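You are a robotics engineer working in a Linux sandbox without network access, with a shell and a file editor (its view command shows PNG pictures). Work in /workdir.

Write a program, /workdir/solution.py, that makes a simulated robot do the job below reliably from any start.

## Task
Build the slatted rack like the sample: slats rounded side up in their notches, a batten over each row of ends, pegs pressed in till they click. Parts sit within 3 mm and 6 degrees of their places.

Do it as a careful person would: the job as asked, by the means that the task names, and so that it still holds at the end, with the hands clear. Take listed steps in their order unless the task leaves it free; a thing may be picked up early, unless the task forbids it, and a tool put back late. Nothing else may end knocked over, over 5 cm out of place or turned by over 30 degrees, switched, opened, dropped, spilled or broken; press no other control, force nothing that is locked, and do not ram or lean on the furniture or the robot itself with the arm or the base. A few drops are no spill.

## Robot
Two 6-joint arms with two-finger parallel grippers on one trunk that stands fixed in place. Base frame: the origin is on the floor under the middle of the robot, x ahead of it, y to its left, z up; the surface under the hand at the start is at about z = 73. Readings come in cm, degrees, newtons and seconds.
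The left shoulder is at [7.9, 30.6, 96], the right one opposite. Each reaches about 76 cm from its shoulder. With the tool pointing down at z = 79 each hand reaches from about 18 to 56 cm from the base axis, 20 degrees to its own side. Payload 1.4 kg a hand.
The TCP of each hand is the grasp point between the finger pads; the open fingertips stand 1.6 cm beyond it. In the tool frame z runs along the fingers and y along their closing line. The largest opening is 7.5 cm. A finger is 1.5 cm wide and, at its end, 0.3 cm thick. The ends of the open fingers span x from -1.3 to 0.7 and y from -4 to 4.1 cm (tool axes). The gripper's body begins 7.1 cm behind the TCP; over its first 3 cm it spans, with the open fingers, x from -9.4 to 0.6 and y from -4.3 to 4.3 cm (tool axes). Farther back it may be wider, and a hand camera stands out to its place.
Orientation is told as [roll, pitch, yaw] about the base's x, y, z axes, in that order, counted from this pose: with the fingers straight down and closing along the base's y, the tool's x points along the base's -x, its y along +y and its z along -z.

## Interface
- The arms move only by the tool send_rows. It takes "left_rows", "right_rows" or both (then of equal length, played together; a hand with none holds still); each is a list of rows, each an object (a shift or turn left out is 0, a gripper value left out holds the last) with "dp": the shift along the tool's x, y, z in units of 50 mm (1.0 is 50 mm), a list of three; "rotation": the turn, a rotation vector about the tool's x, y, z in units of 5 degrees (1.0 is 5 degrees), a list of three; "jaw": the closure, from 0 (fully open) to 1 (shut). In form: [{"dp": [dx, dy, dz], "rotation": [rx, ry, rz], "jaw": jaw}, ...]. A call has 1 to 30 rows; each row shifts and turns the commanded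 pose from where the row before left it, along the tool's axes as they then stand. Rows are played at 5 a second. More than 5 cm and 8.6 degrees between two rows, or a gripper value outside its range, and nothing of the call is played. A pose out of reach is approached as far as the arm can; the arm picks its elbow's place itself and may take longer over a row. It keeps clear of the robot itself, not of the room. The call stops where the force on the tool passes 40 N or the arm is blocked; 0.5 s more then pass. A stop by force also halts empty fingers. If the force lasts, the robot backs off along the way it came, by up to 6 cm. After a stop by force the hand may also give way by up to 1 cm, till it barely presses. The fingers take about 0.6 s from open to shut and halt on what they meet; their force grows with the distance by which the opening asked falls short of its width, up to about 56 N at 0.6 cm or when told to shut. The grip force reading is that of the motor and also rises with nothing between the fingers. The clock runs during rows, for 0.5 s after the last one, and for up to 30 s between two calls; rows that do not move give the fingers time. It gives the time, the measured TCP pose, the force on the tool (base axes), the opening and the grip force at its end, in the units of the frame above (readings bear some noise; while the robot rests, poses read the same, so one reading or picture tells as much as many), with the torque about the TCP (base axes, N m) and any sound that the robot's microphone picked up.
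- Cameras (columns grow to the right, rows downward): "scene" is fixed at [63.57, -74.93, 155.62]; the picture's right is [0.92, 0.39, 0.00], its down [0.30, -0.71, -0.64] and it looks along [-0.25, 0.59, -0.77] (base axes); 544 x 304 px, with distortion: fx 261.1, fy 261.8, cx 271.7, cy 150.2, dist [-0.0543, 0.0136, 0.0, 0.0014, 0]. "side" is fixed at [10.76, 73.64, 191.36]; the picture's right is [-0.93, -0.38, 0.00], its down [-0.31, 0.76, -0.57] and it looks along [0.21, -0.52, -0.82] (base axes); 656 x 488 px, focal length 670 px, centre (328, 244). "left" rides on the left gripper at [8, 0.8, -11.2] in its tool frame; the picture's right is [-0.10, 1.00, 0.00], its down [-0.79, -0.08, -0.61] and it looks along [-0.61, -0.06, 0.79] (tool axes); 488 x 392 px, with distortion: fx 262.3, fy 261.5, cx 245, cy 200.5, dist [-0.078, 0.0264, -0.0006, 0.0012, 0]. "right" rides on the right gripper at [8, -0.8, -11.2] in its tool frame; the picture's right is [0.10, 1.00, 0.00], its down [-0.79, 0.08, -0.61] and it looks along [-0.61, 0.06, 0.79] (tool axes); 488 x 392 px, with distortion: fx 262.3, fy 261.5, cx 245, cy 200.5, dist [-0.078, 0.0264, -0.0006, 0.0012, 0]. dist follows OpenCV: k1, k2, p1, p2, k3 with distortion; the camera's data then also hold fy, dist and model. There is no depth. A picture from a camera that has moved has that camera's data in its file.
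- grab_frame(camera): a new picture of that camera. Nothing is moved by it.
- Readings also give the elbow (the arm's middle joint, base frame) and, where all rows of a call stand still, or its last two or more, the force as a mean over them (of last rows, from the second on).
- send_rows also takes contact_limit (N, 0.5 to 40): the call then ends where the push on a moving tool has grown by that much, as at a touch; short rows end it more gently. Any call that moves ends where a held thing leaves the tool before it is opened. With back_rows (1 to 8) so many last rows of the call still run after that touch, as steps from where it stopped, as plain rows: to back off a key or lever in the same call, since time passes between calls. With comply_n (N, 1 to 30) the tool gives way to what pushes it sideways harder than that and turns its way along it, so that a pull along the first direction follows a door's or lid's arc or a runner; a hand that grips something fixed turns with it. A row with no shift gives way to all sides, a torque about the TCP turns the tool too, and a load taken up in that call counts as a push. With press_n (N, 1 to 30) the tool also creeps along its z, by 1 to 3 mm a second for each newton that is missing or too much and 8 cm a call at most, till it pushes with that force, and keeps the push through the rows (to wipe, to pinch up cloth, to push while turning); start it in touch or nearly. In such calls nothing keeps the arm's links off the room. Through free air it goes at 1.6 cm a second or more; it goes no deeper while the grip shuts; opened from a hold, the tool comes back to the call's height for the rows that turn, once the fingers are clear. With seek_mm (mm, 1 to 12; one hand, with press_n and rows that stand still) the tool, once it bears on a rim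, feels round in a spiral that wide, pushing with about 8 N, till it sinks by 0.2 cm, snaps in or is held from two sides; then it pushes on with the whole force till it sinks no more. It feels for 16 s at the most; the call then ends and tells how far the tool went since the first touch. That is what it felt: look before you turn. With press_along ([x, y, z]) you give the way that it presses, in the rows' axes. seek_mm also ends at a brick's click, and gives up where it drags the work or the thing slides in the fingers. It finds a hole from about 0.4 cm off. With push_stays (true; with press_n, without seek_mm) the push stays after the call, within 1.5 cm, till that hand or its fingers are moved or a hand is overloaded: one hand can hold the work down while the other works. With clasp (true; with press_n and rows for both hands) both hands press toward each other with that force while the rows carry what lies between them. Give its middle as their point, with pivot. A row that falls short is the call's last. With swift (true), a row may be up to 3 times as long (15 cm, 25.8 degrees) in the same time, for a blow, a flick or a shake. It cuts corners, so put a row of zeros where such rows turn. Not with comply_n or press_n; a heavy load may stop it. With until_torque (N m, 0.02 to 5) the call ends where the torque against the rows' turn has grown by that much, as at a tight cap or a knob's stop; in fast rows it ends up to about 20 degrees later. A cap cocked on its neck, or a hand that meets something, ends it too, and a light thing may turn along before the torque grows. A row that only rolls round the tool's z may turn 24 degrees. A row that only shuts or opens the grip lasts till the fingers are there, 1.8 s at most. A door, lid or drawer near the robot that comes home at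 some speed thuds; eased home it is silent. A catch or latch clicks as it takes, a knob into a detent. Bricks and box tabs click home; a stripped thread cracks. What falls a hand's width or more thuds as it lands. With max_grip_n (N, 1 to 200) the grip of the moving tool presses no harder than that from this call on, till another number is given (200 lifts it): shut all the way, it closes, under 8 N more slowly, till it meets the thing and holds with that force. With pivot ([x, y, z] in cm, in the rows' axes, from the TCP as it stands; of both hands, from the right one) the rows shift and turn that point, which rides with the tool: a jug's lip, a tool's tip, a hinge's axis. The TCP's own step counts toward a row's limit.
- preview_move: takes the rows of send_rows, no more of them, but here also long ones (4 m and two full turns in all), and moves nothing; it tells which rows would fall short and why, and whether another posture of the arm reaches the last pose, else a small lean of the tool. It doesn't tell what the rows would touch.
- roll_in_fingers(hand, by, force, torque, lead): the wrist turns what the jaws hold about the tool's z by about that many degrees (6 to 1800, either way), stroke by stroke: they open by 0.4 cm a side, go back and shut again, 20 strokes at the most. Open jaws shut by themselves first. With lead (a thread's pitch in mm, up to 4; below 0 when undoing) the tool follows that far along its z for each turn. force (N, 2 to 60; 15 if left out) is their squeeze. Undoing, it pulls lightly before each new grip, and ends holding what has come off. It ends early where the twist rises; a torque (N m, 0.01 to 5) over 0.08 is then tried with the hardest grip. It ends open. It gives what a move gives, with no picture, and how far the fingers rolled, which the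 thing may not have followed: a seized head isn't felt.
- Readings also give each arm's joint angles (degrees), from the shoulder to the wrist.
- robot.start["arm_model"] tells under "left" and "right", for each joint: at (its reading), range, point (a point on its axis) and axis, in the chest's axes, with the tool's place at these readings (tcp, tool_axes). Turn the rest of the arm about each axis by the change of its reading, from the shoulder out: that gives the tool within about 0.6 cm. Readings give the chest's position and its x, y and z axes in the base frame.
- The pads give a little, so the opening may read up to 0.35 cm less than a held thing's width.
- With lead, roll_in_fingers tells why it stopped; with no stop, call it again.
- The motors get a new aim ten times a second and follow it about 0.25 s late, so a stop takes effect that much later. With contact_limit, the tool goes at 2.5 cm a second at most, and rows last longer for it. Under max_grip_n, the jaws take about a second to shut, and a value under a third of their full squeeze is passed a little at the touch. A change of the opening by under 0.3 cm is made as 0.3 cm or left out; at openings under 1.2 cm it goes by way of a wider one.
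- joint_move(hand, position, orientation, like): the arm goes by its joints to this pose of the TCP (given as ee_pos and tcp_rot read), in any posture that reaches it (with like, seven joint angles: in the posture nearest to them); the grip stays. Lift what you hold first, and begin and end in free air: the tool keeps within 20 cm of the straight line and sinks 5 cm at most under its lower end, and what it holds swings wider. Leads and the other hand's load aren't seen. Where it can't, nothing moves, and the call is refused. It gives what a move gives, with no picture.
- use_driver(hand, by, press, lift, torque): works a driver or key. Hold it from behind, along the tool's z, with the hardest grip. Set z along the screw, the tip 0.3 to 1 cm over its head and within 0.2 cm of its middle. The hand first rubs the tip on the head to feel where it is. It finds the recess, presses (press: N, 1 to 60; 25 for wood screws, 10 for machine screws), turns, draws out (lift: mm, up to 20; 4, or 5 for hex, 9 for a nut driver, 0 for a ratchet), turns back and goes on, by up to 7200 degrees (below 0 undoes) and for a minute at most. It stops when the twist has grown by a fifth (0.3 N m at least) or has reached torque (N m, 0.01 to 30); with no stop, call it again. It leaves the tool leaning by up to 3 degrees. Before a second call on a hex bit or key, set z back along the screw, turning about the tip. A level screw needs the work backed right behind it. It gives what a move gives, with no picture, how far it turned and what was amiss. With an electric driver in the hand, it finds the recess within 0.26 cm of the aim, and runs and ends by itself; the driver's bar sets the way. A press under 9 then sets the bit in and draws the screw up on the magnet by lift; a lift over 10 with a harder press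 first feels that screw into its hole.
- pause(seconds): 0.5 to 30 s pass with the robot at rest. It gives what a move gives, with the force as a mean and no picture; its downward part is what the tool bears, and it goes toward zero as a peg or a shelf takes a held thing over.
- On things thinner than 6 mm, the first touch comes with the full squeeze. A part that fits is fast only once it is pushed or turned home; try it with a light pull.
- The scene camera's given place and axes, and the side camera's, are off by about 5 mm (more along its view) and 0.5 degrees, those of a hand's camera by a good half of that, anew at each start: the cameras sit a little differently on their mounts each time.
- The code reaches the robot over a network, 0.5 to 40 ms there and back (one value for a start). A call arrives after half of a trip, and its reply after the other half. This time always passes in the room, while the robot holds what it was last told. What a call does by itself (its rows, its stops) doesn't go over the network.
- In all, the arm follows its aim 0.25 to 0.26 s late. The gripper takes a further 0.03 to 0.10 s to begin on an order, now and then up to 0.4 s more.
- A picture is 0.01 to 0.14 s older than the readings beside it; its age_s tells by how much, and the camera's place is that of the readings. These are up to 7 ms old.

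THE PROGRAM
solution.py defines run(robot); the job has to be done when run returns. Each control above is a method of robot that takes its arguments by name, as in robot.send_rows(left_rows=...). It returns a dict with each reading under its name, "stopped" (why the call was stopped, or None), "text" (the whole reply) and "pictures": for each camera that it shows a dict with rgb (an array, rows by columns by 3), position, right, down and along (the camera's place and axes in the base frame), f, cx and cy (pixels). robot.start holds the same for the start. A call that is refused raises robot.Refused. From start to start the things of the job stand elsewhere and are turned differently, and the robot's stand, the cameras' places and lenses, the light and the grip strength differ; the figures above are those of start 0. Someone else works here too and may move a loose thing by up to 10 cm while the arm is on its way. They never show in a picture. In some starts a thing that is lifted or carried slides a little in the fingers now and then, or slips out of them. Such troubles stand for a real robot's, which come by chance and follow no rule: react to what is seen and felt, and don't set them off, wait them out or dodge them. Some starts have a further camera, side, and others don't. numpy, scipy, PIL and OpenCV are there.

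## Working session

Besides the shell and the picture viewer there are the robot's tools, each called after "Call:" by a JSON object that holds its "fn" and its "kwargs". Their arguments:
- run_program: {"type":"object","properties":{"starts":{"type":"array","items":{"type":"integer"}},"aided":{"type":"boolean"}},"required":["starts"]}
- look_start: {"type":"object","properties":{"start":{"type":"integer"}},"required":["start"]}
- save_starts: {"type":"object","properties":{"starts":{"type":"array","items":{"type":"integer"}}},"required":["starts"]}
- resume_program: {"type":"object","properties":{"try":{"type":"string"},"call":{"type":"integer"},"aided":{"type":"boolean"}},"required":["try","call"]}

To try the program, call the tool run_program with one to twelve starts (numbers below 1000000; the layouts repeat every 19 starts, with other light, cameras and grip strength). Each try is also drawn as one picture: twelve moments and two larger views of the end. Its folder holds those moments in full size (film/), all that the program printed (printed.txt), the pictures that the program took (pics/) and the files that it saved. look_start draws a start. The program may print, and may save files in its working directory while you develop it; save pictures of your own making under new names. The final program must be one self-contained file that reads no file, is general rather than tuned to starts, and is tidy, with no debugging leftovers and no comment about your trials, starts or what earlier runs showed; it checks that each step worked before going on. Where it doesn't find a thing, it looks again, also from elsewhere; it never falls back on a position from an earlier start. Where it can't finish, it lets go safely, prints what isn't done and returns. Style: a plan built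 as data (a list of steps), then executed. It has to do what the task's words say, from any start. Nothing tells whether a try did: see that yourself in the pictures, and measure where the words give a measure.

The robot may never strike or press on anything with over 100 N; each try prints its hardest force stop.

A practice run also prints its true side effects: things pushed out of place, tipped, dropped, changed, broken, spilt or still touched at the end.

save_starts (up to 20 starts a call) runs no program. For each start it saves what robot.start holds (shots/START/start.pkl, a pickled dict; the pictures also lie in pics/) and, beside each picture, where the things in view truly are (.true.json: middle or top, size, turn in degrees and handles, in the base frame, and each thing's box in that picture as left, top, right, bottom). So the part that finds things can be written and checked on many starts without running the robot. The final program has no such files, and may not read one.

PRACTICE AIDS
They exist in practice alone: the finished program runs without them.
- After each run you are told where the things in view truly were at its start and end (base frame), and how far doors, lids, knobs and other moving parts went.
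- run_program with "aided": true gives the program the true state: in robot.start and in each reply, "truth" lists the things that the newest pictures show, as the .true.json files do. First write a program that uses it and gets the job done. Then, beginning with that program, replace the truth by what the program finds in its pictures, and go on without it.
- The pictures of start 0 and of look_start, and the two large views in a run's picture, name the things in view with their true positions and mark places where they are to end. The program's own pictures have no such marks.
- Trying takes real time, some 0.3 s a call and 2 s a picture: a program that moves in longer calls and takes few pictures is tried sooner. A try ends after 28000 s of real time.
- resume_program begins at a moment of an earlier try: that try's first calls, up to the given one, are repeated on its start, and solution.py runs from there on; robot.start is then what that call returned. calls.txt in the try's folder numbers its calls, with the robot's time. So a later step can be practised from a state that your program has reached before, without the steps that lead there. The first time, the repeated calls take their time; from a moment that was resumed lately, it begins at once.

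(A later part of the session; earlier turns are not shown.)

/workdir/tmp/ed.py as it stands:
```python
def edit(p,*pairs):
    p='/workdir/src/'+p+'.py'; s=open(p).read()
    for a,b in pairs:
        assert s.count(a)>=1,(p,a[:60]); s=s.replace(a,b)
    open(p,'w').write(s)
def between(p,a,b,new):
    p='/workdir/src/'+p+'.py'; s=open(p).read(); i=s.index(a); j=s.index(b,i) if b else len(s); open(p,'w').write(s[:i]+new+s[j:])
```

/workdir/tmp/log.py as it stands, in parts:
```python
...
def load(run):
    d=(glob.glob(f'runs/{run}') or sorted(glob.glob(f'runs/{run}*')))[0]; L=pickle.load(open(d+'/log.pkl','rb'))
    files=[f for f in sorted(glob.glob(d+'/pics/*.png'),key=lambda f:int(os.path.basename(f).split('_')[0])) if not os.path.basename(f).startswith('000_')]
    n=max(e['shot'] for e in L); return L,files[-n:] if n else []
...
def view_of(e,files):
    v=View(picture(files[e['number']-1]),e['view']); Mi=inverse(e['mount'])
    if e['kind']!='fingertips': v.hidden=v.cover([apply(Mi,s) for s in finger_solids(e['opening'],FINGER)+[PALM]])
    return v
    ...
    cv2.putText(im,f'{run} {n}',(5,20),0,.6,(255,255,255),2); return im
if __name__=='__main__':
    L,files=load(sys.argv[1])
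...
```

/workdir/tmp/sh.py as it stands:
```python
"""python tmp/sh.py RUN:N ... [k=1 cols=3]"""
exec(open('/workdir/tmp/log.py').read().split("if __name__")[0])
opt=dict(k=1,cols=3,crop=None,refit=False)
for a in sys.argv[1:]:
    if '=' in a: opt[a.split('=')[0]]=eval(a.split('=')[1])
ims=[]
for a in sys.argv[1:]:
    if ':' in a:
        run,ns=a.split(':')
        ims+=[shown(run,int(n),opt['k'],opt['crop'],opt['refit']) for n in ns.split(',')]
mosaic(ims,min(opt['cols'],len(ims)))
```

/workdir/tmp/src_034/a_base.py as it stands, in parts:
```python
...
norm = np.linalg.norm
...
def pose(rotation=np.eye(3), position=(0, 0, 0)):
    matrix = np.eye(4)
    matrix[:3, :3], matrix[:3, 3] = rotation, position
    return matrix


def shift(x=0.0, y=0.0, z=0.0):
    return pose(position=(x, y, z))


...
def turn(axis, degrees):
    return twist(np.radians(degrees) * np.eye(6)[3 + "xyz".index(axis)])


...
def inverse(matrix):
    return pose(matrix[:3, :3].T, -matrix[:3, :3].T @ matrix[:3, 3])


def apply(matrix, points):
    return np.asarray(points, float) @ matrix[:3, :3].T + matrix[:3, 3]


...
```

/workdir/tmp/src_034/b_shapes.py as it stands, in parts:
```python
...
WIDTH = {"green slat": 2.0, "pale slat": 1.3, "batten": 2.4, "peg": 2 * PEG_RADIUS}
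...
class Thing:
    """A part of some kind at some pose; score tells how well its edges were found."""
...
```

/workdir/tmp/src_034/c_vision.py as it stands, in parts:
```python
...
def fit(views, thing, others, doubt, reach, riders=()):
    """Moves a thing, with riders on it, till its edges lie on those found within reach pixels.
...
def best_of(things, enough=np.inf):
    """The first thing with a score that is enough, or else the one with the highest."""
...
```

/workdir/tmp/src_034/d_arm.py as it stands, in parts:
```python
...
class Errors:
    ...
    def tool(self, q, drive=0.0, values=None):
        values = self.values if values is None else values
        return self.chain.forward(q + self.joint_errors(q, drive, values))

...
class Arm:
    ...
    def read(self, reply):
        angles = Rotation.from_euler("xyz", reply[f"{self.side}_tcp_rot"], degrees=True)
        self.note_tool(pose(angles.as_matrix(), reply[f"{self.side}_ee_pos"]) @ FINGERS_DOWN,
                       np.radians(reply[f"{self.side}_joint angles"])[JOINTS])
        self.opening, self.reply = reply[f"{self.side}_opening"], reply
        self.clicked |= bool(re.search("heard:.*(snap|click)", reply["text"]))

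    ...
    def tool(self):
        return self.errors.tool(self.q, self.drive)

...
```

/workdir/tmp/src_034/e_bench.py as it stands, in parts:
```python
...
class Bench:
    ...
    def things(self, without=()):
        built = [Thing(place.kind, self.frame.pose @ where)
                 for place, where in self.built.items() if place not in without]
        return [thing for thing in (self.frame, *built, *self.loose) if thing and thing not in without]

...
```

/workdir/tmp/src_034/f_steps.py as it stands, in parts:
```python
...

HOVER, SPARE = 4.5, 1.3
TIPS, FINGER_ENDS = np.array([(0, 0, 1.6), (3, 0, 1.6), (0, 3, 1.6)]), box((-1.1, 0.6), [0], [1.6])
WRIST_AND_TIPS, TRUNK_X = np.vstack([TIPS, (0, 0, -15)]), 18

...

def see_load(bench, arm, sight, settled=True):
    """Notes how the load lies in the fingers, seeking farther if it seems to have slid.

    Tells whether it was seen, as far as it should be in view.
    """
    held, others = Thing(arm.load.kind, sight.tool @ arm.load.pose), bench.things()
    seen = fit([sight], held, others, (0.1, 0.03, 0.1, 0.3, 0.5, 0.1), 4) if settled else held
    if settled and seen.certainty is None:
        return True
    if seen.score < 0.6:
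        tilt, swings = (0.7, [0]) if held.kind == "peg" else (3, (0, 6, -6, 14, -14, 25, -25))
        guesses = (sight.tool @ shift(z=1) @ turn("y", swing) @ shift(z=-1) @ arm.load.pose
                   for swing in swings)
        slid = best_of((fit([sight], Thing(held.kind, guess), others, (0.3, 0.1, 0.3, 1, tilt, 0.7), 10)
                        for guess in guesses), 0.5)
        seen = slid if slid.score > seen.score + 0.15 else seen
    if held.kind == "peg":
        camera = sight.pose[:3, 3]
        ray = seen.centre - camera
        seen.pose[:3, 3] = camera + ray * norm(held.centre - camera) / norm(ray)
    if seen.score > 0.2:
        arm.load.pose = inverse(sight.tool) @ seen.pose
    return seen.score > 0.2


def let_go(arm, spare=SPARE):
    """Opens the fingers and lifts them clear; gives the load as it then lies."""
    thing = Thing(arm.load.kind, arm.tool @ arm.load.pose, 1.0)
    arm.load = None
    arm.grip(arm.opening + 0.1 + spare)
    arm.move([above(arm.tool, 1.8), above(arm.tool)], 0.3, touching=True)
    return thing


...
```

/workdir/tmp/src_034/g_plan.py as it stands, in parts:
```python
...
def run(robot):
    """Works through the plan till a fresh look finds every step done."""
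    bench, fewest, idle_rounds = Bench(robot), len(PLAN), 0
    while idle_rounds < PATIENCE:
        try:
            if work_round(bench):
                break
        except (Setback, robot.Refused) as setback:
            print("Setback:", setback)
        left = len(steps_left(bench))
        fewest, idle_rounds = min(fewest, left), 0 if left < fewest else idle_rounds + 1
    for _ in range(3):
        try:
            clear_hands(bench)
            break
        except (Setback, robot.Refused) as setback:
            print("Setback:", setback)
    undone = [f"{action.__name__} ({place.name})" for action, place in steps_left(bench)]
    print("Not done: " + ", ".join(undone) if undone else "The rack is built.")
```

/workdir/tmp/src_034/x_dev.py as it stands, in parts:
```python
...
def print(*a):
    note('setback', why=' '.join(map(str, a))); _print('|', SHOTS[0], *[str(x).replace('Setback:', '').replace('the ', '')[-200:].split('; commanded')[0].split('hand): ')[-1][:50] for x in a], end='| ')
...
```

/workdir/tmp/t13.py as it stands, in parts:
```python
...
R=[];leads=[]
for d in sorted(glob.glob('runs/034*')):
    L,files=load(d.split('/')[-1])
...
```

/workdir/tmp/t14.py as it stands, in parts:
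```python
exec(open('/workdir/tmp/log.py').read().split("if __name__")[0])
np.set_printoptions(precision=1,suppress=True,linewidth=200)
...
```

```bash
cd /workdir && cat tmp/lib.py | head -70; cat > tmp/u1.py <<'E'
exec(open('/workdir/tmp/log.py').read().split("if __name__")[0])
import collections
for d in sorted(glob.glob('runs/034*')):
    L=pickle.load(open(d+'/log.pkl','rb'))
    print(d[9:], [(e['shot'],e['why'].replace('Setback: ','').replace('the ','')[:38]) for e in L if e['tag']=='setback'][:9])
E
python tmp/u1.py
```

```text
import sys,pickle,glob,json,time,os
os.chdir('/workdir')
for f in sorted(glob.glob('src/[a-w]_*.py')): exec(compile(open(f).read(),f,'exec'))
np.set_printoptions(precision=2,suppress=True,linewidth=170)
def mosaic(ims,cols,path='tmp/a.png',k=1):
    ims=[cv2.resize(i,None,fx=k,fy=k,interpolation=cv2.INTER_CUBIC if k>1 else cv2.INTER_AREA) if k!=1 else i for i in ims]
    while len(ims)%cols: ims.append(ims[0]*0)
    cv2.imwrite(path,np.vstack([np.hstack(ims[i:i+cols]) for i in range(0,len(ims),cols)])[:,:,::-1])
def draw(view,things,others=(),k=2,crop=None,mask=False):
    im=cv2.resize(np.clip(view.image-4,0,255).astype(np.uint8),None,fx=k,fy=k,interpolation=cv2.INTER_CUBIC)
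    if mask:
        cs,_=cv2.findContours(cv2.resize(view.hidden,None,fx=k,fy=k,interpolation=0),cv2.RETR_LIST,cv2.CHAIN_APPROX_SIMPLE); cv2.drawContours(im,cs,-1,(0,200,255),1)
    for t in things:
        idx,steps,sides=expected_edges(view,t,list(others)+list(things))
        if not len(idx): continue
        px,ac,_=image_edges(view,t,idx); off=find_edges(view,t,px,ac,steps,sides,2)
        for p,o in zip(px,off):
            x,y=((p+.5)*k-.5).round().astype(int); im[max(y-(k>1),0):y+1,max(x-(k>1),0):x+1]=(0,0,255) if abs(o)<0.9 else (255,0,0)
    if crop: im=im[crop[1]*k:crop[3]*k,crop[0]*k:crop[2]*k]
    return im
def true_things(tr):
    out=[]
    for t in tr:
        n=t['name']; x,y,z=t['centre']
        if 'frame' in n: out.append(Thing('frame',shift(x,y,z-1.5)@turn('z',(t['yaw']+180)%180-90)))
        elif 'slat' in n: out.append(Thing('green slat' if 'green' in n else 'pale slat',shift(x,y,z-.6)@turn('z',(t['yaw']+180)%180-90)))
        elif 'batten' in n: out.append(Thing('batten',shift(x,y,z-.5)@turn('z',t['yaw'])))
        else: out.append(Thing('peg',shift(x,y,z)@turn('z',t['yaw'])))
    return out
start13 [(18, 'left camera sees too little of frame'), (85, 'slat 7 from right does not lie in its '), (112, 'stopped in row 9 (right hand): held th'), (127, 'left arm does not reach'), (162, 'frame is not where it was'), (201, 'frame is not where it was'), (221, 'far batten is out of reach'), (241, 'far batten is out of reach'), (261, 'far batten is out of reach')]
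start14 [(68, 'pale slat is not where it was'), (168, 'The rack is built.')]
start15 [(68, 'stopped in row 9 (left hand): held thi'), (99, 'stopped in row 8 (left hand): held thi'), (130, 'pale slat is not where it was'), (154, 'pale slat is not where it was'), (175, 'pale slat is not where it was'), (200, 'pale slat is not where it was'), (242, 'right arm is held back'), (315, 'stopped in row 3 (left hand): arm was '), (346, 'fingers missed peg')]
start16 [(29, 'green slat is not where it was'), (93, 'slat 6 from right does not lie in its '), (115, 'stopped in row 9 (left hand): held thi'), (152, 'stopped in row 7 (left hand): arm was '), (152, 'left arm is held back'), (152, 'stopped in row 9 (left hand): force on'), (152, 'left arm is held back'), (152, 'left arm is held back'), (152, 'left arm is held back')]
start17 [(104, 'far batten is out of reach'), (114, 'far batten is out of reach'), (134, 'far batten is out of reach'), (154, 'far batten is out of reach'), (174, 'far batten is out of reach'), (194, 'far batten is out of reach'), (214, 'far batten is out of reach'), (214, 'Not done: lay_batten (far batten), set')]
start18 [(136, 'stopped in row 3 (left hand): arm was '), (165, 'near batten is not where it was'), (185, 'no batten can be brought to its place'), (205, 'no batten can be brought to its place'), (225, 'no batten can be brought to its place'), (245, 'no batten can be brought to its place'), (265, 'no batten can be brought to its place'), (285, 'no batten can be brought to its place'), (285, 'Not done: lay_batten (near batten), se')]
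start19 [(18, 'left camera sees too little of frame'), (47, 'green slat is not where it was'), (117, 'slat 7 from right does not lie in its '), (153, 'slat does not go into its notches'), (190, 'slat does not go into its notches'), (210, 'fingers missed green slat'), (222, 'fingers missed green slat'), (234, 'fingers missed green slat'), (246, 'fingers missed green slat')]
start20 [(130, 'stopped in row 1 (right hand): arm was'), (140, 'far batten is out of reach'), (150, 'far batten is out of reach'), (160, 'far batten is out of reach'), (170, 'far batten is out of reach'), (180, 'far batten is out of reach'), (190, 'far batten is out of reach'), (200, 'far batten is out of reach'), (200, 'Not done: lay_batten (far batten), set')]
start21 [(26, 'pale slat is not where it was'), (150, 'frame is not where it was'), (183, 'The rack is built.')]
start22 [(47, 'slat 4 from right does not lie in its '), (123, 'frame is not where it was'), (134, 'frame is not where it was'), (168, 'far batten is out of reach'), (180, 'far batten is out of reach'), (190, 'far batten is out of reach'), (200, 'far batten is out of reach'), (210, 'far batten is out of reach'), (210, 'Not done: lay_batten (far batten), lay')]
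start23 [(33, 'slat 2 from right does not lie in its '), (72, 'slat 4 from right does not lie in its '), (117, 'pale slat is not where it was'), (145, 'slat 7 from right does not lie in its '), (166, 'pale slat is not where it was'), (187, 'pale slat is not where it was'), (208, 'pale slat is not where it was'), (228, 'no pale slat can be brought to its pla'), (248, 'no pale slat can be brought to its pla')]
start24 [(140, 'stopped in row 3 (right hand): arm was'), (205, 'near batten is out of reach'), (215, 'near batten is out of reach'), (225, 'near batten is out of reach'), (235, 'near batten is out of reach'), (245, 'near batten is out of reach'), (255, 'near batten is out of reach'), (265, 'near batten is out of reach'), (265, 'Not done: push_rack_back (near batten)')]
```

```bash
cd /workdir && grep -l "seek_mm" runs/*/calls.txt | head; grep -h "seek_mm" tmp/*.py | head -5; cat > tmp/u2.py <<'E'
"""replays see_load over the carries of runs"""
exec(open('/workdir/tmp/log.py').read().split("if __name__")[0])
from multiprocessing import Pool
import types
def one(run):
    L,files=load(run); out=[]; truth=None; arm=types.SimpleNamespace(load=None); seen_shots=set()
    for e in L:
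        if e['tag']=='look': truth=e['truth']
        if e['tag']=='fit' and e['kind'] not in('frame','fingertips') and e['number'] not in seen_shots and e['opening']<e['kind'].count('')*0+WIDTH[e['kind']]+.25 and e['opening']>.5 and tuple(e['doubt'])[1] in(.03,.1) and tuple(e['doubt'])[0] in (.1,.3) and tuple(e['doubt'])[2] in(.1,.3) and e['doubt'][0]==e['doubt'][2]:
            seen_shots.add(e['number']); v=view_of(e,files); v.tool=e['view']@inverse(e['mount']); first=e['doubt'][0]==.3
            if first: arm.load=Thing(e['kind'],inverse(v.tool)@e['guess']); start=arm.load.pose.copy()
            if arm.load is None: continue
            b=types.SimpleNamespace(things=lambda:[Thing(*o) for o in e['others']]); S=[]
            def fit2(*a,**k):
                r=_fit(*a,**k); S.append(r.score); return r
            globals()['fit']=fit2
            ok=see_load(b,arm,v,not first); P=v.tool@arm.load.pose
            if e['kind']=='peg': continue
            c=apply(P,(0,0,.57)); ts=[t for t in truth if e['kind'].split()[-1] in t['name']]
            if not ts: continue
            t=min(ts,key=lambda t:norm(t['centre']-c)); d=(np.array(t['centre'])-c)@P[:3,:3]
            out.append((run[9:],e['number'],e['kind'],first,ok,max(S),len(S),np.degrees(np.arccos(min(1,P[2,2]))),t['tilt'],d,(inverse(start)@arm.load.pose)[0,3]))
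    return out
_fit=fit
if __name__=='__main__':
    R=sum(Pool(2).map(one,[d.split('/')[1] for d in sorted(glob.glob(f'runs/{sys.argv[1]}*'))]),[])
    print(len(R),'tilt err pct',np.percentile([abs(r[7]-r[8]) for r in R],[50,90,97,100]),'axial',np.percentile([abs(r[9][0]) for r in R],[50,90,97,100]),'score',np.percentile([r[5] for r in R],[1,5,20,50]))
    for r in R:
        if abs(r[7]-r[8])>2.5 or abs(r[9][0])>.55 or not r[4]: print(*r[:5],'%.2f %d tilt %.1f true %.1f'%r[5:9],r[9],'slid %.2f'%r[10])
E
cat > tmp/e.py <<'E'
exec(open('/workdir/tmp/ed.py').read())
between('f_steps','def see_load(','def let_go(','''def see_load(bench, arm, sight, settled=True):
    """Notes how the load lies in the fingers, seeking farther if it seems to have slid or swung.

    Tells whether it was seen, as far as it should be in view.
    """
    held, others = Thing(arm.load.kind, sight.tool @ arm.load.pose), bench.things()
    seen = fit([sight], held, others, (0.1, 0.03, 0.1, 0.3, 0.5, 0.1), 4) if settled else held
    if settled and seen.certainty is None:
        return True
    pivot = sight.tool @ shift(z=1)
    slid = [held.pose @ shift(slide) for slide in SLIDES[:3 if held.kind == "peg" else None]]
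    swung = [pivot @ turn("y", swing) @ inverse(pivot) @ held.pose for swing in SWINGS]
    for guesses, tilt, least in ((slid, 0.8, 0.6), (swung * (held.kind != "peg"), 3, 0.3)):
        if guesses and seen.score < least:
            doubt = 0.3, 0.1, 0.1, 1, tilt, 0.7
            other = best_of((fit([sight], Thing(held.kind, guess), others, doubt, 10)
                             for guess in guesses), 0.6)
            seen = other if other.score > seen.score + 0.15 else seen
    if held.kind == "peg":
        camera = sight.pose[:3, 3]
        ray = seen.centre - camera
        seen.pose[:3, 3] = camera + ray * norm(held.centre - camera) / norm(ray)
    if seen.score > 0.2:
        arm.load.pose = inverse(sight.tool) @ seen.pose
    return seen.score > 0.2


''')
edit('f_steps',('HOVER, SPARE = 4.5, 1.3\n','HOVER, SPARE = 4.5, 1.3\nSLIDES, SWINGS = (0, 0.6, -0.6, 1.2, -1.2, 1.8, -1.8), (6, -6, 14, -14, 25, -25)\n'))
E
python tmp/e.py && time OMP_NUM_THREADS=1 python tmp/u2.py 034
```

```text
563 tilt err pct [ 0.4   0.99  2.97 89.18] axial [0.49 1.71 2.34 2.85] score [0.39 0.52 0.7  0.92]
13 39 green slat True True 1.00 1 tilt 0.9 true 1.0 [0.55 1.04 0.45] slid 0.06
13 74 pale slat True True 1.00 1 tilt 0.8 true 1.0 [-0.68  0.86  0.64] slid -0.06
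13 98 pale slat True True 0.96 1 tilt 0.3 true 0.0 [-0.73  1.32  0.91] slid -0.02
13 125 batten True True 1.00 1 tilt 1.5 true 1.0 [0.83 0.38 0.29] slid 0.05
13 126 batten False True 1.00 1 tilt 1.1 true 2.0 [0.9  0.38 0.6 ] slid 0.05
13 127 batten False True 0.91 1 tilt 1.4 true 1.0 [1.03 0.5  0.51] slid 0.08
13 150 batten True True 0.94 1 tilt 1.0 true 1.0 [0.6  0.73 0.06] slid -0.11
13 151 batten False True 0.64 1 tilt 0.9 true 2.0 [1.01 0.34 0.54] slid -0.11
13 152 batten False True 0.64 1 tilt 1.9 true 1.0 [1.05 0.33 0.63] slid -0.12
14 21 green slat True True 0.93 1 tilt 0.9 true 1.0 [-0.83  0.14  0.13] slid 0.01
14 23 green slat False True 0.85 1 tilt 3.5 true 4.0 [-0.57 -0.23  0.13] slid -0.03
14 24 green slat False True 0.95 1 tilt 0.1 true 0.0 [-0.62 -0.17  0.16] slid 0.00
14 28 pale slat True True 0.97 1 tilt 0.4 true 0.0 [-0.71 -0.21  0.15] slid 0.01
14 31 pale slat False True 1.00 1 tilt 0.1 true 0.0 [-0.58 -0.21  0.12] slid 0.01
14 42 pale slat True False 0.15 13 tilt 0.3 true 0.0 [-0.24  0.31  0.07] slid 0.00
14 49 green slat True True 0.98 1 tilt 0.4 true 0.0 [-0.89 -0.23  0.09] slid 0.03
14 52 green slat False True 0.72 3 tilt 0.7 true 0.0 [-0.59 -0.32  0.06] slid 0.16
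15 31 green slat True True 1.00 1 tilt 0.8 true 1.0 [-1.51 -0.75 -0.16] slid -0.07
15 32 green slat False True 0.96 1 tilt 2.8 true 3.0 [-0.87 -1.31 -0.08] slid -0.09
15 33 green slat False True 0.85 1 tilt 3.5 true 4.0 [-0.83 -1.32  0.04] slid -0.09
15 34 green slat False True 0.84 1 tilt 3.4 true 4.0 [-0.85 -1.29 -0.03] slid -0.10
15 35 green slat False True 0.67 1 tilt 0.3 true 1.0 [-0.83 -1.32 -0.02] slid -0.07
15 39 pale slat True True 0.94 1 tilt 0.2 true 0.0 [-1.24 -1.1   0.05] slid 0.06
15 40 pale slat False True 0.98 1 tilt 2.9 true 3.0 [-0.91 -1.31 -0.01] slid 0.04
15 41 pale slat False True 0.98 1 tilt 3.7 true 4.0 [-0.81 -1.36  0.01] slid 0.03
15 42 pale slat False True 0.98 1 tilt 3.3 true 3.0 [-0.89 -1.38 -0.  ] slid 0.02
15 43 pale slat False True 1.00 1 tilt 0.2 true 0.0 [-0.85 -1.34 -0.05] slid 0.03
15 47 pale slat True True 0.97 1 tilt 0.2 true 0.0 [-1.18 -1.23 -0.04] slid 0.04
15 48 pale slat False True 0.97 1 tilt 3.1 true 3.0 [-0.87 -1.34 -0.06] slid 0.03
15 49 pale slat False True 0.98 1 tilt 3.3 true 3.0 [-0.72 -1.45  0.01] slid 0.02
15 50 pale slat False True 1.00 1 tilt 0.1 true 0.0 [-0.75 -1.48 -0.12] slid 0.03
15 55 pale slat False True 0.96 1 tilt 3.7 true 4.0 [-0.78 -1.37  0.18] slid 0.37
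15 56 pale slat False True 1.00 1 tilt 3.6 true 4.0 [-0.77 -1.45  0.07] slid 0.34
15 57 pale slat False True 1.00 1 tilt 0.3 true 0.0 [-0.71 -1.35  0.08] slid 0.34
15 61 green slat True True 1.00 1 tilt 0.4 true 0.0 [-1.07 -1.5  -0.13] slid 0.15
15 62 green slat False True 1.00 1 tilt 3.0 true 3.0 [-0.64 -1.38 -0.2 ] slid 0.15
15 63 green slat False True 0.96 1 tilt 3.2 true 3.0 [-0.64 -1.44 -0.23] slid 0.14
15 64 green slat False True 0.80 1 tilt 3.2 true 3.0 [-0.6  -1.43 -0.13] slid 0.14
15 65 green slat False True 1.00 1 tilt 0.5 true 0.0 [-0.59 -1.42 -0.17] slid 0.14
15 99 pale slat True True 0.76 8 tilt 6.3 true 1.0 [ 0.12 -1.45  0.94] slid -0.33
15 122 pale slat True True 0.76 1 tilt 0.6 true 1.0 [ 1.07 -1.07  0.24] slid 0.15
15 153 pale slat True True 0.85 1 tilt 0.8 true 90.0 [-1.12 -1.44  0.54] slid -0.01
15 198 pale slat True True 0.84 1 tilt 0.9 true 90.0 [-1.44 -1.08  0.77] slid -0.00
15 223 pale slat True True 0.80 5 tilt 0.9 true 90.0 [-0.37 -1.27  0.34] slid -0.93
15 226 pale slat True True 0.42 7 tilt 1.4 true 90.0 [-1.46 -1.37  0.57] slid 0.06
15 227 pale slat False True 0.47 8 tilt 3.6 true 90.0 [-0.87 -1.25  0.53] slid 0.03
15 228 pale slat False True 0.64 4 tilt 4.7 true 90.0 [-0.05 -1.41  0.31] slid -0.86
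15 229 pale slat False True 0.43 8 tilt 4.4 true 90.0 [-0.16 -1.4   0.31] slid -0.80
15 230 pale slat False True 0.95 1 tilt 1.9 true 90.0 [-0.11 -1.42  0.36] slid -0.80
15 242 batten True True 0.95 1 tilt 1.3 true 2.0 [ 1.27 -0.38 -0.23] slid -0.06
15 265 batten True True 0.75 2 tilt 1.4 true 2.0 [ 0.55 -0.69 -0.29] slid 0.11
15 266 batten False True 0.93 1 tilt 0.6 true 1.0 [ 1.27 -0.57  0.09] slid 0.09
15 267 batten False True 0.82 1 tilt 0.3 true 1.0 [ 1.1  -0.49 -0.07] slid 0.07
15 268 batten False True 0.71 1 tilt 0.3 true 0.0 [ 1.08 -0.52 -0.05] slid 0.06
15 290 batten True True 1.00 1 tilt 0.5 true 0.0 [-1.26  0.41 -0.2 ] slid -0.00
15 291 batten False True 0.83 1 tilt 0.5 true 1.0 [-1.35  0.56 -0.21] slid 0.00
15 292 batten False True 0.71 1 tilt 0.6 true 0.0 [-1.25  0.59 -0.2 ] slid -0.03
15 293 batten False True 0.85 1 tilt 0.6 true 0.0 [-1.39  0.62 -0.16] slid -0.01
16 52 green slat True True 1.00 1 tilt 0.3 true 0.0 [-0.93 -0.69  0.08] slid 0.05
16 54 green slat False True 1.00 1 tilt 3.5 true 4.0 [-0.57 -0.65  0.04] slid 0.00
16 55 green slat False True 0.94 1 tilt 3.1 true 3.0 [-0.56 -0.7   0.01] slid -0.01
16 56 green slat False True 0.93 1 tilt 0.2 true 1.0 [-0.63 -0.76 -0.03] slid -0.00
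16 60 pale slat True True 0.90 1 tilt 0.4 true 0.0 [-0.88 -0.71  0.08] slid 0.01
16 67 pale slat True True 0.91 1 tilt 0.3 true 0.0 [-0.66 -0.76  0.02] slid 0.12
16 81 green slat True True 1.00 1 tilt 0.7 true 1.0 [-0.83 -0.86  0.09] slid 0.08
16 141 pale slat False True 0.36 8 tilt 2.1 true 4.0 [-0.74 -0.76  0.38] slid 0.49
16 142 pale slat False True 0.58 8 tilt 2.7 true 4.0 [-0.75 -0.76  0.22] slid 0.50
16 143 pale slat False True 0.46 8 tilt 2.7 true 4.0 [-0.84 -0.79  0.32] slid 0.50
16 144 pale slat False True 0.59 8 tilt 3.0 true 4.0 [-0.78 -0.81  0.35] slid 0.51
16 145 pale slat False True 0.58 8 tilt 2.0 true 4.0 [-0.73 -0.83  0.66] slid 0.49
16 148 pale slat False True 0.91 1 tilt 3.9 true 4.0 [-0.56 -0.56 -0.64] slid 0.04
16 150 pale slat False True 0.90 1 tilt 6.9 true 4.0 [-0.16 -0.73  0.07] slid 0.09
17 21 green slat True True 1.00 1 tilt 0.3 true 0.0 [ 1.39  0.64 -0.03] slid 0.10
17 22 green slat False True 1.00 1 tilt 3.2 true 3.0 [ 1.21  0.49 -0.16] slid 0.09
17 23 green slat False True 0.75 1 tilt 3.2 true 3.0 [ 1.23  0.55 -0.17] slid 0.07
17 24 green slat False True 0.96 1 tilt 0.3 true 0.0 [ 1.24  0.51 -0.1 ] slid 0.06
17 28 pale slat True True 0.91 1 tilt 0.3 true 0.0 [ 1.35  0.48 -0.03] slid -0.02
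17 29 pale slat False True 0.91 1 tilt 3.2 true 3.0 [ 1.17  0.54 -0.12] slid -0.03
17 30 pale slat False True 0.91 1 tilt 3.2 true 3.0 [ 1.23  0.45 -0.09] slid -0.04
17 31 pale slat False True 1.00 1 tilt 0.5 true 0.0 [ 1.25  0.46 -0.1 ] slid -0.03
17 35 pale slat True True 0.91 1 tilt 0.2 true 0.0 [ 1.34  0.49 -0.08] slid -0.01
17 36 pale slat False True 0.72 1 tilt 3.3 true 4.0 [ 1.22  0.53 -0.16] slid -0.03
17 37 pale slat False True 0.91 1 tilt 3.6 true 4.0 [ 1.12  0.45 -0.26] slid -0.03
17 38 pale slat False True 1.00 1 tilt 0.6 true 0.0 [ 1.24  0.46 -0.02] slid -0.02
17 42 pale slat True True 0.83 1 tilt 0.3 true 0.0 [ 0.92  0.39 -0.19] slid 0.07
17 43 pale slat False True 0.64 1 tilt 3.4 true 4.0 [ 1.02  0.64 -0.38] slid 0.07
17 44 pale slat False True 0.83 1 tilt 3.4 true 4.0 [ 1.11  0.7  -0.36] slid 0.07
17 45 pale slat False True 0.93 1 tilt 0.1 true 0.0 [ 1.03  0.5  -0.37] slid 0.08
17 49 green slat True True 1.00 1 tilt 0.2 true 0.0 [ 1.46  0.18 -0.01] slid 0.11
17 50 green slat False True 0.92 1 tilt 3.4 true 4.0 [ 1.06  0.47 -0.13] slid 0.10
17 51 green slat False True 0.95 1 tilt 3.0 true 3.0 [ 1.06  0.54 -0.17] slid 0.08
17 52 green slat False True 0.69 1 tilt 0.7 true 0.0 [ 1.1   0.46 -0.18] slid 0.08
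17 56 pale slat True True 0.54 7 tilt 0.3 true 0.0 [ 0.73  0.71 -0.17] slid 0.14
17 57 pale slat False True 0.83 1 tilt 3.7 true 4.0 [ 0.96  0.68 -0.26] slid 0.13
17 58 pale slat False True 0.92 1 tilt 3.5 true 3.0 [ 0.91  0.68 -0.37] slid 0.12
17 59 pale slat False True 1.00 1 tilt 0.6 true 1.0 [ 0.87  0.5  -0.34] slid 0.13
17 63 pale slat True True 0.82 1 tilt 0.4 true 0.0 [ 0.7   0.62 -0.27] slid 0.09
17 64 pale slat False True 0.82 1 tilt 3.1 true 3.0 [ 0.96  0.64 -0.28] slid 0.08
17 65 pale slat False True 1.00 1 tilt 3.2 true 3.0 [ 1.02  0.71 -0.28] slid 0.07
17 66 pale slat False True 1.00 1 tilt 0.6 true 1.0 [ 0.91  0.6  -0.24] slid 0.08
17 70 pale slat True True 0.63 1 tilt 0.6 true 0.0 [ 0.56  0.85 -0.36] slid 0.05
17 71 pale slat False True 0.65 1 tilt 3.1 true 3.0 [ 0.99  0.69 -0.2 ] slid 0.05
17 72 pale slat False True 0.68 2 tilt 3.3 true 3.0 [ 0.88  0.5  -0.27] slid 0.05
17 73 pale slat False True 1.00 1 tilt 0.5 true 0.0 [ 0.82  0.58 -0.25] slid 0.07
17 77 green slat True True 0.92 1 tilt 0.3 true 0.0 [ 0.68  0.65 -0.24] slid 0.04
17 78 green slat False True 0.91 1 tilt 3.1 true 3.0 [ 0.95  0.69 -0.27] slid 0.03
17 79 green slat False True 0.97 1 tilt 3.6 true 4.0 [ 0.95  0.67 -0.39] slid 0.03
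17 80 green slat False True 0.91 1 tilt 0.5 true 1.0 [ 0.85  0.55 -0.28] slid 0.04
17 84 batten True True 0.64 1 tilt 0.7 true 1.0 [-0.62  1.07 -0.08] slid -0.07
17 85 batten False True 0.90 1 tilt 0.5 true 1.0 [-0.84  0.93 -0.04] slid -0.04
17 86 batten False True 0.87 1 tilt 0.7 true 1.0 [-0.94  0.99 -0.13] slid -0.01
17 87 batten False True 0.75 1 tilt 0.3 true 0.0 [-1.07  1.   -0.05] slid -0.01
18 32 green slat False True 0.91 1 tilt 3.4 true 3.0 [ 0.55 -0.08 -0.19] slid 0.06
18 33 green slat False True 0.90 1 tilt 3.4 true 3.0 [ 0.64 -0.1  -0.19] slid 0.05
18 34 green slat False True 0.82 1 tilt 0.2 true 0.0 [ 0.62 -0.07 -0.18] slid 0.05
18 38 pale slat True True 0.94 1 tilt 0.8 true 1.0 [ 0.59 -0.04 -0.34] slid 0.01
18 39 pale slat False True 1.00 1 tilt 3.6 true 4.0 [ 0.68 -0.07 -0.23] slid 0.01
18 40 pale slat False True 1.00 1 tilt 3.3 true 3.0 [ 0.61 -0.09 -0.25] slid 0.01
18 41 pale slat False True 1.00 1 tilt 0.2 true 0.0 [ 0.62 -0.02 -0.17] slid 0.02
18 46 pale slat False True 1.00 1 tilt 3.2 true 3.0 [ 0.58 -0.05 -0.18] slid 0.04
18 47 pale slat False True 1.00 1 tilt 3.3 true 3.0 [ 0.66 -0.06 -0.16] slid 0.03
18 52 pale slat True True 0.96 1 tilt 0.3 true 0.0 [ 0.68 -0.09 -0.2 ] slid -0.03
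18 59 green slat True True 1.00 1 tilt 0.3 true 0.0 [ 0.7  -0.18 -0.17] slid 0.06
18 60 green slat False True 1.00 1 tilt 3.4 true 3.0 [ 0.6  -0.03 -0.34] slid 0.05
18 67 pale slat False True 1.00 1 tilt 3.0 true 3.0 [ 0.58 -0.09 -0.21] slid -0.04
18 73 pale slat True True 0.98 1 tilt 0.6 true 0.0 [ 0.67 -0.08 -0.08] slid 0.07
18 74 pale slat False True 0.96 1 tilt 3.4 true 3.0 [ 0.55 -0.05 -0.22] slid 0.05
18 75 pale slat False True 1.00 1 tilt 3.6 true 3.0 [ 0.62 -0.04 -0.19] slid 0.04
18 80 pale slat True True 0.98 1 tilt 0.3 true 0.0 [ 0.7  -0.15 -0.22] slid 0.08
18 81 pale slat False True 0.97 1 tilt 3.2 true 3.0 [ 0.6  -0.05 -0.23] slid 0.06
18 82 pale slat False True 0.97 1 tilt 3.6 true 4.0 [ 0.68 -0.16 -0.2 ] slid 0.06
18 83 pale slat False True 1.00 1 tilt 0.4 true 1.0 [ 0.58 -0.13 -0.21] slid 0.07
18 91 green slat False True 0.96 1 tilt 3.0 true 3.0 [ 0.72 -0.05 -0.16] slid 0.01
18 92 green slat False True 0.81 1 tilt 3.0 true 3.0 [ 0.72 -0.11 -0.25] slid -0.01
18 93 green slat False True 1.00 1 tilt 0.1 true 0.0 [ 0.65 -0.13 -0.2 ] slid 0.01
19 72 green slat False True 0.77 4 tilt 3.9 true 3.0 [ 0.94 -0.09  0.33] slid -0.73
19 79 pale slat False True 0.75 4 tilt 4.1 true 3.0 [ 0.88 -0.1   0.23] slid -0.68
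19 80 pale slat False True 0.70 1 tilt 0.3 true 1.0 [ 0.85 -0.08  0.34] slid -0.68
19 84 pale slat True True 0.53 7 tilt 0.9 true 0.0 [ 0.84 -0.18  0.26] slid -0.84
19 85 pale slat False True 0.67 1 tilt 9.8 true 9.0 [ 0.85 -0.18  0.37] slid -0.80
19 86 pale slat False True 0.73 1 tilt 10.1 true 9.0 [ 0.8  -0.01  0.29] slid -0.79
19 87 pale slat False True 0.64 4 tilt 10.8 true 3.0 [ 1.79 -0.24  1.  ] slid -1.74
19 88 pale slat False True 0.44 8 tilt 15.7 true 1.0 [ 1.46 -0.29  1.5 ] slid -1.66
19 144 pale slat False True 0.83 4 tilt 4.4 true 4.0 [ 0.91 -0.2   0.02] slid -0.75
19 153 pale slat False True 0.63 1 tilt 1.5 true 4.0 [ 0.21 -0.14  0.28] slid -0.11
19 188 pale slat False True 0.41 8 tilt 1.1 true 4.0 [ 0.32 -0.1   0.49] slid -0.36
19 189 pale slat False True 0.58 8 tilt 1.1 true 4.0 [ 0.19 -0.12  0.34] slid -0.32
19 190 pale slat False True 0.61 6 tilt 1.5 true 4.0 [ 1.57 -0.16  0.8 ] slid -1.61
19 204 pale slat False True 0.74 6 tilt 4.8 true 4.0 [ 1.55 -0.16  0.08] slid -1.27
19 205 pale slat False True 0.64 2 tilt 4.6 true 4.0 [ 1.42 -0.19  0.05] slid -1.11
19 206 pale slat False True 0.71 1 tilt 4.3 true 3.0 [ 1.42 -0.26 -0.02] slid -1.11
19 207 pale slat False True 0.61 2 tilt 0.5 true 0.0 [ 1.08 -0.24  0.07] slid -0.86
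19 263 green slat False True 0.77 4 tilt 3.6 true 3.0 [ 0.81 -0.12  0.13] slid -0.80
19 264 green slat False True 0.74 1 tilt 3.9 true 4.0 [ 0.74 -0.1   0.15] slid -0.77
20 21 green slat True True 1.00 1 tilt 1.0 true 1.0 [ 0.8   0.76 -0.15] slid 0.03
20 28 pale slat True True 1.00 1 tilt 0.2 true 0.0 [ 0.69  0.86 -0.17] slid 0.03
20 49 green slat True True 1.00 1 tilt 0.5 true 0.0 [ 0.62  0.74 -0.09] slid -0.13
20 85 batten False True 0.93 1 tilt 0.4 true 1.0 [ 0.63 -0.25 -0.01] slid 0.05
20 86 batten False True 0.80 1 tilt 0.2 true 1.0 [ 0.6  -0.31 -0.21] slid 0.05
20 109 batten True True 1.00 1 tilt 0.6 true 1.0 [-0.66  0.24 -0.12] slid -0.05
20 110 batten False True 0.88 1 tilt 0.3 true 1.0 [-0.75  0.38 -0.06] slid -0.05
20 111 batten False True 0.79 1 tilt 0.4 true 0.0 [-0.78  0.34 -0.02] slid -0.04
21 21 green slat True True 1.00 1 tilt 1.4 true 1.0 [ 1.8  -1.   -0.14] slid 0.03
21 22 green slat False True 0.89 1 tilt 3.0 true 3.0 [ 2.09 -0.85 -0.46] slid 0.03
21 23 green slat False True 0.87 1 tilt 3.0 true 3.0 [ 2.14 -0.93 -0.45] slid 0.01
21 24 green slat False True 0.94 1 tilt 0.4 true 0.0 [ 2.2  -0.8  -0.36] slid 0.01
21 39 pale slat True True 0.98 1 tilt 1.0 true 1.0 [ 1.93 -1.01 -0.17] slid 0.05
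21 40 pale slat False True 1.00 1 tilt 3.2 true 3.0 [ 2.15 -0.88 -0.47] slid 0.04
21 41 pale slat False True 0.98 1 tilt 3.1 true 3.0 [ 2.15 -0.86 -0.46] slid 0.03
21 42 pale slat False True 0.93 1 tilt 0.3 true 0.0 [ 2.09 -0.85 -0.35] slid 0.05
21 46 pale slat True True 0.97 1 tilt 1.1 true 1.0 [ 1.99 -0.9  -0.18] slid 0.07
21 47 pale slat False True 1.00 1 tilt 3.5 true 4.0 [ 2.12 -0.96 -0.55] slid 0.05
21 48 pale slat False True 1.00 1 tilt 3.7 true 4.0 [ 2.16 -0.83 -0.52] slid 0.05
21 49 pale slat False True 1.00 1 tilt 0.2 true 0.0 [ 2.16 -0.9  -0.41] slid 0.07
21 53 pale slat True True 0.91 1 tilt 0.8 true 1.0 [ 2.53 -0.43 -0.55] slid 0.02
21 54 pale slat False True 1.00 1 tilt 3.3 true 3.0 [ 2.19 -0.58 -1.03] slid 0.02
21 55 pale slat False True 0.98 1 tilt 3.1 true 3.0 [ 2.15 -0.51 -0.98] slid 0.01
21 56 pale slat False True 1.00 1 tilt 0.5 true 0.0 [ 2.09 -0.57 -0.89] slid 0.03
21 60 green slat True True 1.00 1 tilt 1.0 true 1.0 [ 1.86 -0.98 -0.2 ] slid 0.10
21 61 green slat False True 0.50 8 tilt 4.3 true 4.0 [ 2.29 -0.91 -0.71] slid 0.11
21 62 green slat False True 0.70 1 tilt 3.1 true 2.0 [ 2.23 -0.87 -0.81] slid 0.10
21 63 green slat False True 0.64 1 tilt 0.7 true 1.0 [ 2.27 -0.87 -0.48] slid 0.08
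21 67 pale slat True True 0.91 1 tilt 0.8 true 1.0 [ 2.44 -1.07 -0.52] slid 0.11
21 68 pale slat False True 0.98 1 tilt 2.9 true 3.0 [ 2.33 -0.66 -0.83] slid 0.11
21 69 pale slat False True 1.00 1 tilt 3.5 true 4.0 [ 2.22 -0.66 -0.83] slid 0.11
21 70 pale slat False True 1.00 1 tilt 0.1 true 0.0 [ 2.21 -0.62 -0.76] slid 0.13
21 74 pale slat True True 0.91 1 tilt 0.7 true 1.0 [ 2.55 -0.86 -0.43] slid 0.01
21 75 pale slat False True 1.00 1 tilt 3.2 true 3.0 [ 2.35 -0.66 -0.75] slid 0.01
21 76 pale slat False True 0.98 1 tilt 3.4 true 4.0 [ 2.3  -0.75 -0.83] slid 0.00
21 77 pale slat False True 1.00 1 tilt 0.2 true 0.0 [ 2.28 -0.66 -0.62] slid 0.02
21 81 pale slat True True 0.81 1 tilt 0.3 true 0.0 [ 2.65 -0.57 -0.56] slid 0.06
21 82 pale slat False True 1.00 1 tilt 2.8 true 3.0 [ 2.36 -0.67 -0.78] slid 0.05
21 83 pale slat False True 1.00 1 tilt 3.4 true 4.0 [ 2.34 -0.74 -0.75] slid 0.05
21 84 pale slat False True 1.00 1 tilt 0.5 true 1.0 [ 2.35 -0.69 -0.54] slid 0.06
21 88 green slat True True 1.00 1 tilt 0.4 true 0.0 [ 2.53 -0.65 -0.52] slid 0.07
21 89 green slat False True 0.56 8 tilt 3.1 true 3.0 [ 2.44 -0.65 -0.64] slid 0.05
21 90 green slat False True 0.91 1 tilt 3.0 true 3.0 [ 2.34 -0.78 -0.67] slid 0.04
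21 91 green slat False True 1.00 1 tilt 0.1 true 0.0 [ 2.37 -0.78 -0.57] slid 0.05
21 120 batten True True 1.00 1 tilt 0.5 true 1.0 [-0.57 -2.55 -0.81] slid 0.06
21 121 batten False True 0.95 1 tilt 0.5 true 1.0 [-0.7  -2.23 -0.55] slid 0.06
21 122 batten False True 0.84 1 tilt 0.2 true 1.0 [-0.75 -2.29 -0.46] slid 0.06
22 36 pale slat True True 1.00 1 tilt 0.4 true 0.0 [ 0.55  0.15 -0.07] slid 0.06
22 60 green slat True True 0.94 1 tilt 0.8 true 1.0 [ 0.6   0.16 -0.08] slid 0.10
22 83 pale slat True True 0.35 7 tilt 1.1 true 3.0 [ 0.83  0.11 -0.86] slid -0.33
22 84 pale slat False True 0.40 14 tilt 8.4 true 5.0 [ 0.67  0.2  -1.02] slid -0.29
22 85 pale slat False True 0.41 14 tilt 8.4 true 5.0 [ 0.5   0.08 -0.96] slid -0.21
22 86 pale slat False True 0.61 4 tilt 6.9 true 4.0 [ 0.55  0.17 -0.82] slid -0.21
22 87 pale slat False True 0.53 8 tilt 3.2 true 1.0 [ 2.14  0.13 -0.7 ] slid -1.76
23 21 green slat True True 0.52 7 tilt 1.1 true 1.0 [ 1.59  0.55 -0.42] slid -0.04
23 22 green slat False True 0.54 8 tilt 3.2 true 3.0 [ 1.03  0.7  -0.19] slid -0.05
23 23 green slat False True 0.75 4 tilt 3.7 true 3.0 [ 1.63  0.76 -0.29] slid -0.70
23 24 green slat False True 1.00 1 tilt 0.9 true 0.0 [ 1.67  0.72 -0.29] slid -0.68
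23 28 pale slat True True 0.45 7 tilt 0.3 true 0.0 [ 1.14  1.18 -0.4 ] slid 0.02
23 29 pale slat False True 0.72 4 tilt 10.0 true 9.0 [ 1.6   0.79 -0.31] slid -0.61
23 30 pale slat False True 0.81 1 tilt 10.5 true 9.0 [ 1.71  0.68 -0.39] slid -0.65
23 31 pale slat False True 0.83 1 tilt 10.9 true 10.0 [ 1.65  0.71 -0.37] slid -0.66
23 32 pale slat False True 0.95 1 tilt 7.2 true 6.0 [ 1.79  0.69 -0.27] slid -0.67
23 56 pale slat True True 0.61 3 tilt 0.8 true 0.0 [ 1.81  0.7  -0.28] slid -0.70
23 57 pale slat False True 0.71 1 tilt 10.5 true 9.0 [ 1.65  0.79 -0.39] slid -0.71
23 58 pale slat False True 0.62 1 tilt 10.9 true 10.0 [ 1.74  0.7  -0.39] slid -0.79
23 59 pale slat False True 0.88 1 tilt 6.7 true 5.0 [ 1.79  0.72 -0.25] slid -0.78
23 60 pale slat False True 0.84 1 tilt 4.4 true 3.0 [ 1.72  0.56 -0.4 ] slid -0.76
23 61 pale slat False True 0.63 1 tilt 4.2 true 3.0 [ 1.66  0.7  -0.42] slid -0.74
23 62 pale slat False True 0.64 1 tilt 4.7 true 4.0 [ 1.77  0.7  -0.42] slid -0.77
23 63 pale slat False True 0.82 1 tilt 1.0 true 0.0 [ 1.88  0.68 -0.23] slid -0.82
23 67 pale slat True True 0.34 7 tilt 1.5 true 2.0 [2.41 0.09 0.1 ] slid -1.58
23 68 pale slat False True 0.62 3 tilt 6.1 true 7.0 [2.76 0.51 0.39] slid -1.59
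23 69 pale slat False True 0.64 1 tilt 6.2 true 7.0 [2.81 0.53 0.28] slid -1.63
23 70 pale slat False True 0.72 1 tilt 6.0 true 7.0 [2.83 0.53 0.32] slid -1.70
23 71 pale slat False True 0.56 8 tilt 2.9 true 4.0 [2.85 0.55 0.37] slid -1.70
23 95 green slat True True 0.54 7 tilt 0.9 true 1.0 [ 1.23  0.93 -0.48] slid 0.08
23 96 green slat False True 0.60 8 tilt 3.6 true 3.0 [ 0.8   0.73 -0.22] slid 0.06
23 97 green slat False True 0.76 1 tilt 3.4 true 3.0 [ 0.91  0.69 -0.21] slid 0.04
23 98 green slat False True 0.76 1 tilt 3.3 true 3.0 [ 0.91  0.61 -0.32] slid 0.03
23 99 green slat False True 0.85 1 tilt 0.4 true 0.0 [ 0.93  0.59 -0.18] slid 0.04
23 104 pale slat False True 0.50 8 tilt 0.6 true 1.0 [ 0.84  0.75 -0.13] slid 0.01
23 105 pale slat False True 0.63 8 tilt 1.7 true 2.0 [ 0.82  0.69 -0.18] slid 0.00
23 106 pale slat False True 0.54 8 tilt 1.7 true 2.0 [ 0.79  0.67 -0.23] slid 0.00
23 107 pale slat False True 0.54 14 tilt 0.9 true 1.0 [ 1.02  0.56 -0.2 ] slid -0.12
23 108 pale slat False True 0.60 8 tilt 3.2 true 3.0 [ 0.84  0.43 -0.37] slid -0.10
23 109 pale slat False True 0.70 8 tilt 3.8 true 3.0 [ 2.31  0.59 -0.44] slid -1.48
23 110 pale slat False True 0.69 1 tilt 4.3 true 3.0 [ 2.37  0.67 -0.48] slid -1.48
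23 111 pale slat False True 0.83 7 tilt 2.1 true 1.0 [ 0.85  0.57 -0.34] slid -0.02
23 112 pale slat False True 0.73 6 tilt 3.8 true 3.0 [ 1.88  0.41 -0.45] slid -1.22
23 113 pale slat False True 0.80 1 tilt 4.0 true 3.0 [ 2.16  0.66 -0.49] slid -1.29
23 114 pale slat False True 0.62 4 tilt 4.3 true 3.0 [ 2.17  0.61 -0.39] slid -1.28
23 115 pale slat False True 0.65 2 tilt 0.9 true 1.0 [ 1.98  0.56 -0.41] slid -1.17
23 141 pale slat False True 0.53 8 tilt 9.4 true 10.0 [ 0.85  0.62 -0.35] slid -0.01
23 142 pale slat False True 1.00 1 tilt 8.8 true 9.0 [ 0.87  0.69 -0.34] slid -0.00
23 143 pale slat False True 1.00 1 tilt 9.0 true 9.0 [ 0.9   0.63 -0.29] slid 0.00
23 144 pale slat False True 1.00 1 tilt 5.2 true 5.0 [ 0.86  0.62 -0.2 ] slid 0.02
24 52 pale slat True True 1.00 1 tilt 0.5 true 0.0 [-0.63  0.24  0.07] slid -0.05
24 66 pale slat True True 1.00 1 tilt 0.8 true 1.0 [-0.85  0.19  0.14] slid 0.09
24 73 pale slat True True 0.51 13 tilt 5.5 true 0.0 [0.01 0.89 0.58] slid -0.48
24 74 pale slat False True 0.53 8 tilt 4.2 true 9.0 [1.68 0.48 0.56] slid -2.33
24 75 pale slat False True 0.65 3 tilt 4.5 true 10.0 [0.94 0.4  0.54] slid -1.56
24 76 pale slat False True 0.75 3 tilt 0.9 true 5.0 [0.44 0.36 0.45] slid -1.15
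24 80 pale slat True True 1.00 1 tilt 0.7 true 1.0 [-0.78 -0.15  0.1 ] slid 0.04
24 83 pale slat False True 1.00 1 tilt 0.2 true 0.0 [-0.57  0.24  0.12] slid 0.03
24 87 green slat True True 1.00 1 tilt 0.5 true 0.0 [-0.64  0.15 -0.01] slid 0.13
real	0m40.233s
user	1m6.278s
sys	0m0.514s
```

```bash
cd /workdir && python tmp/sh.py 034_start14:42 034_start15:99 034_start24:73 034_start22:83 034_start23:67 034_start15:226 k=1 cols=3
```

```text
(no output)
```

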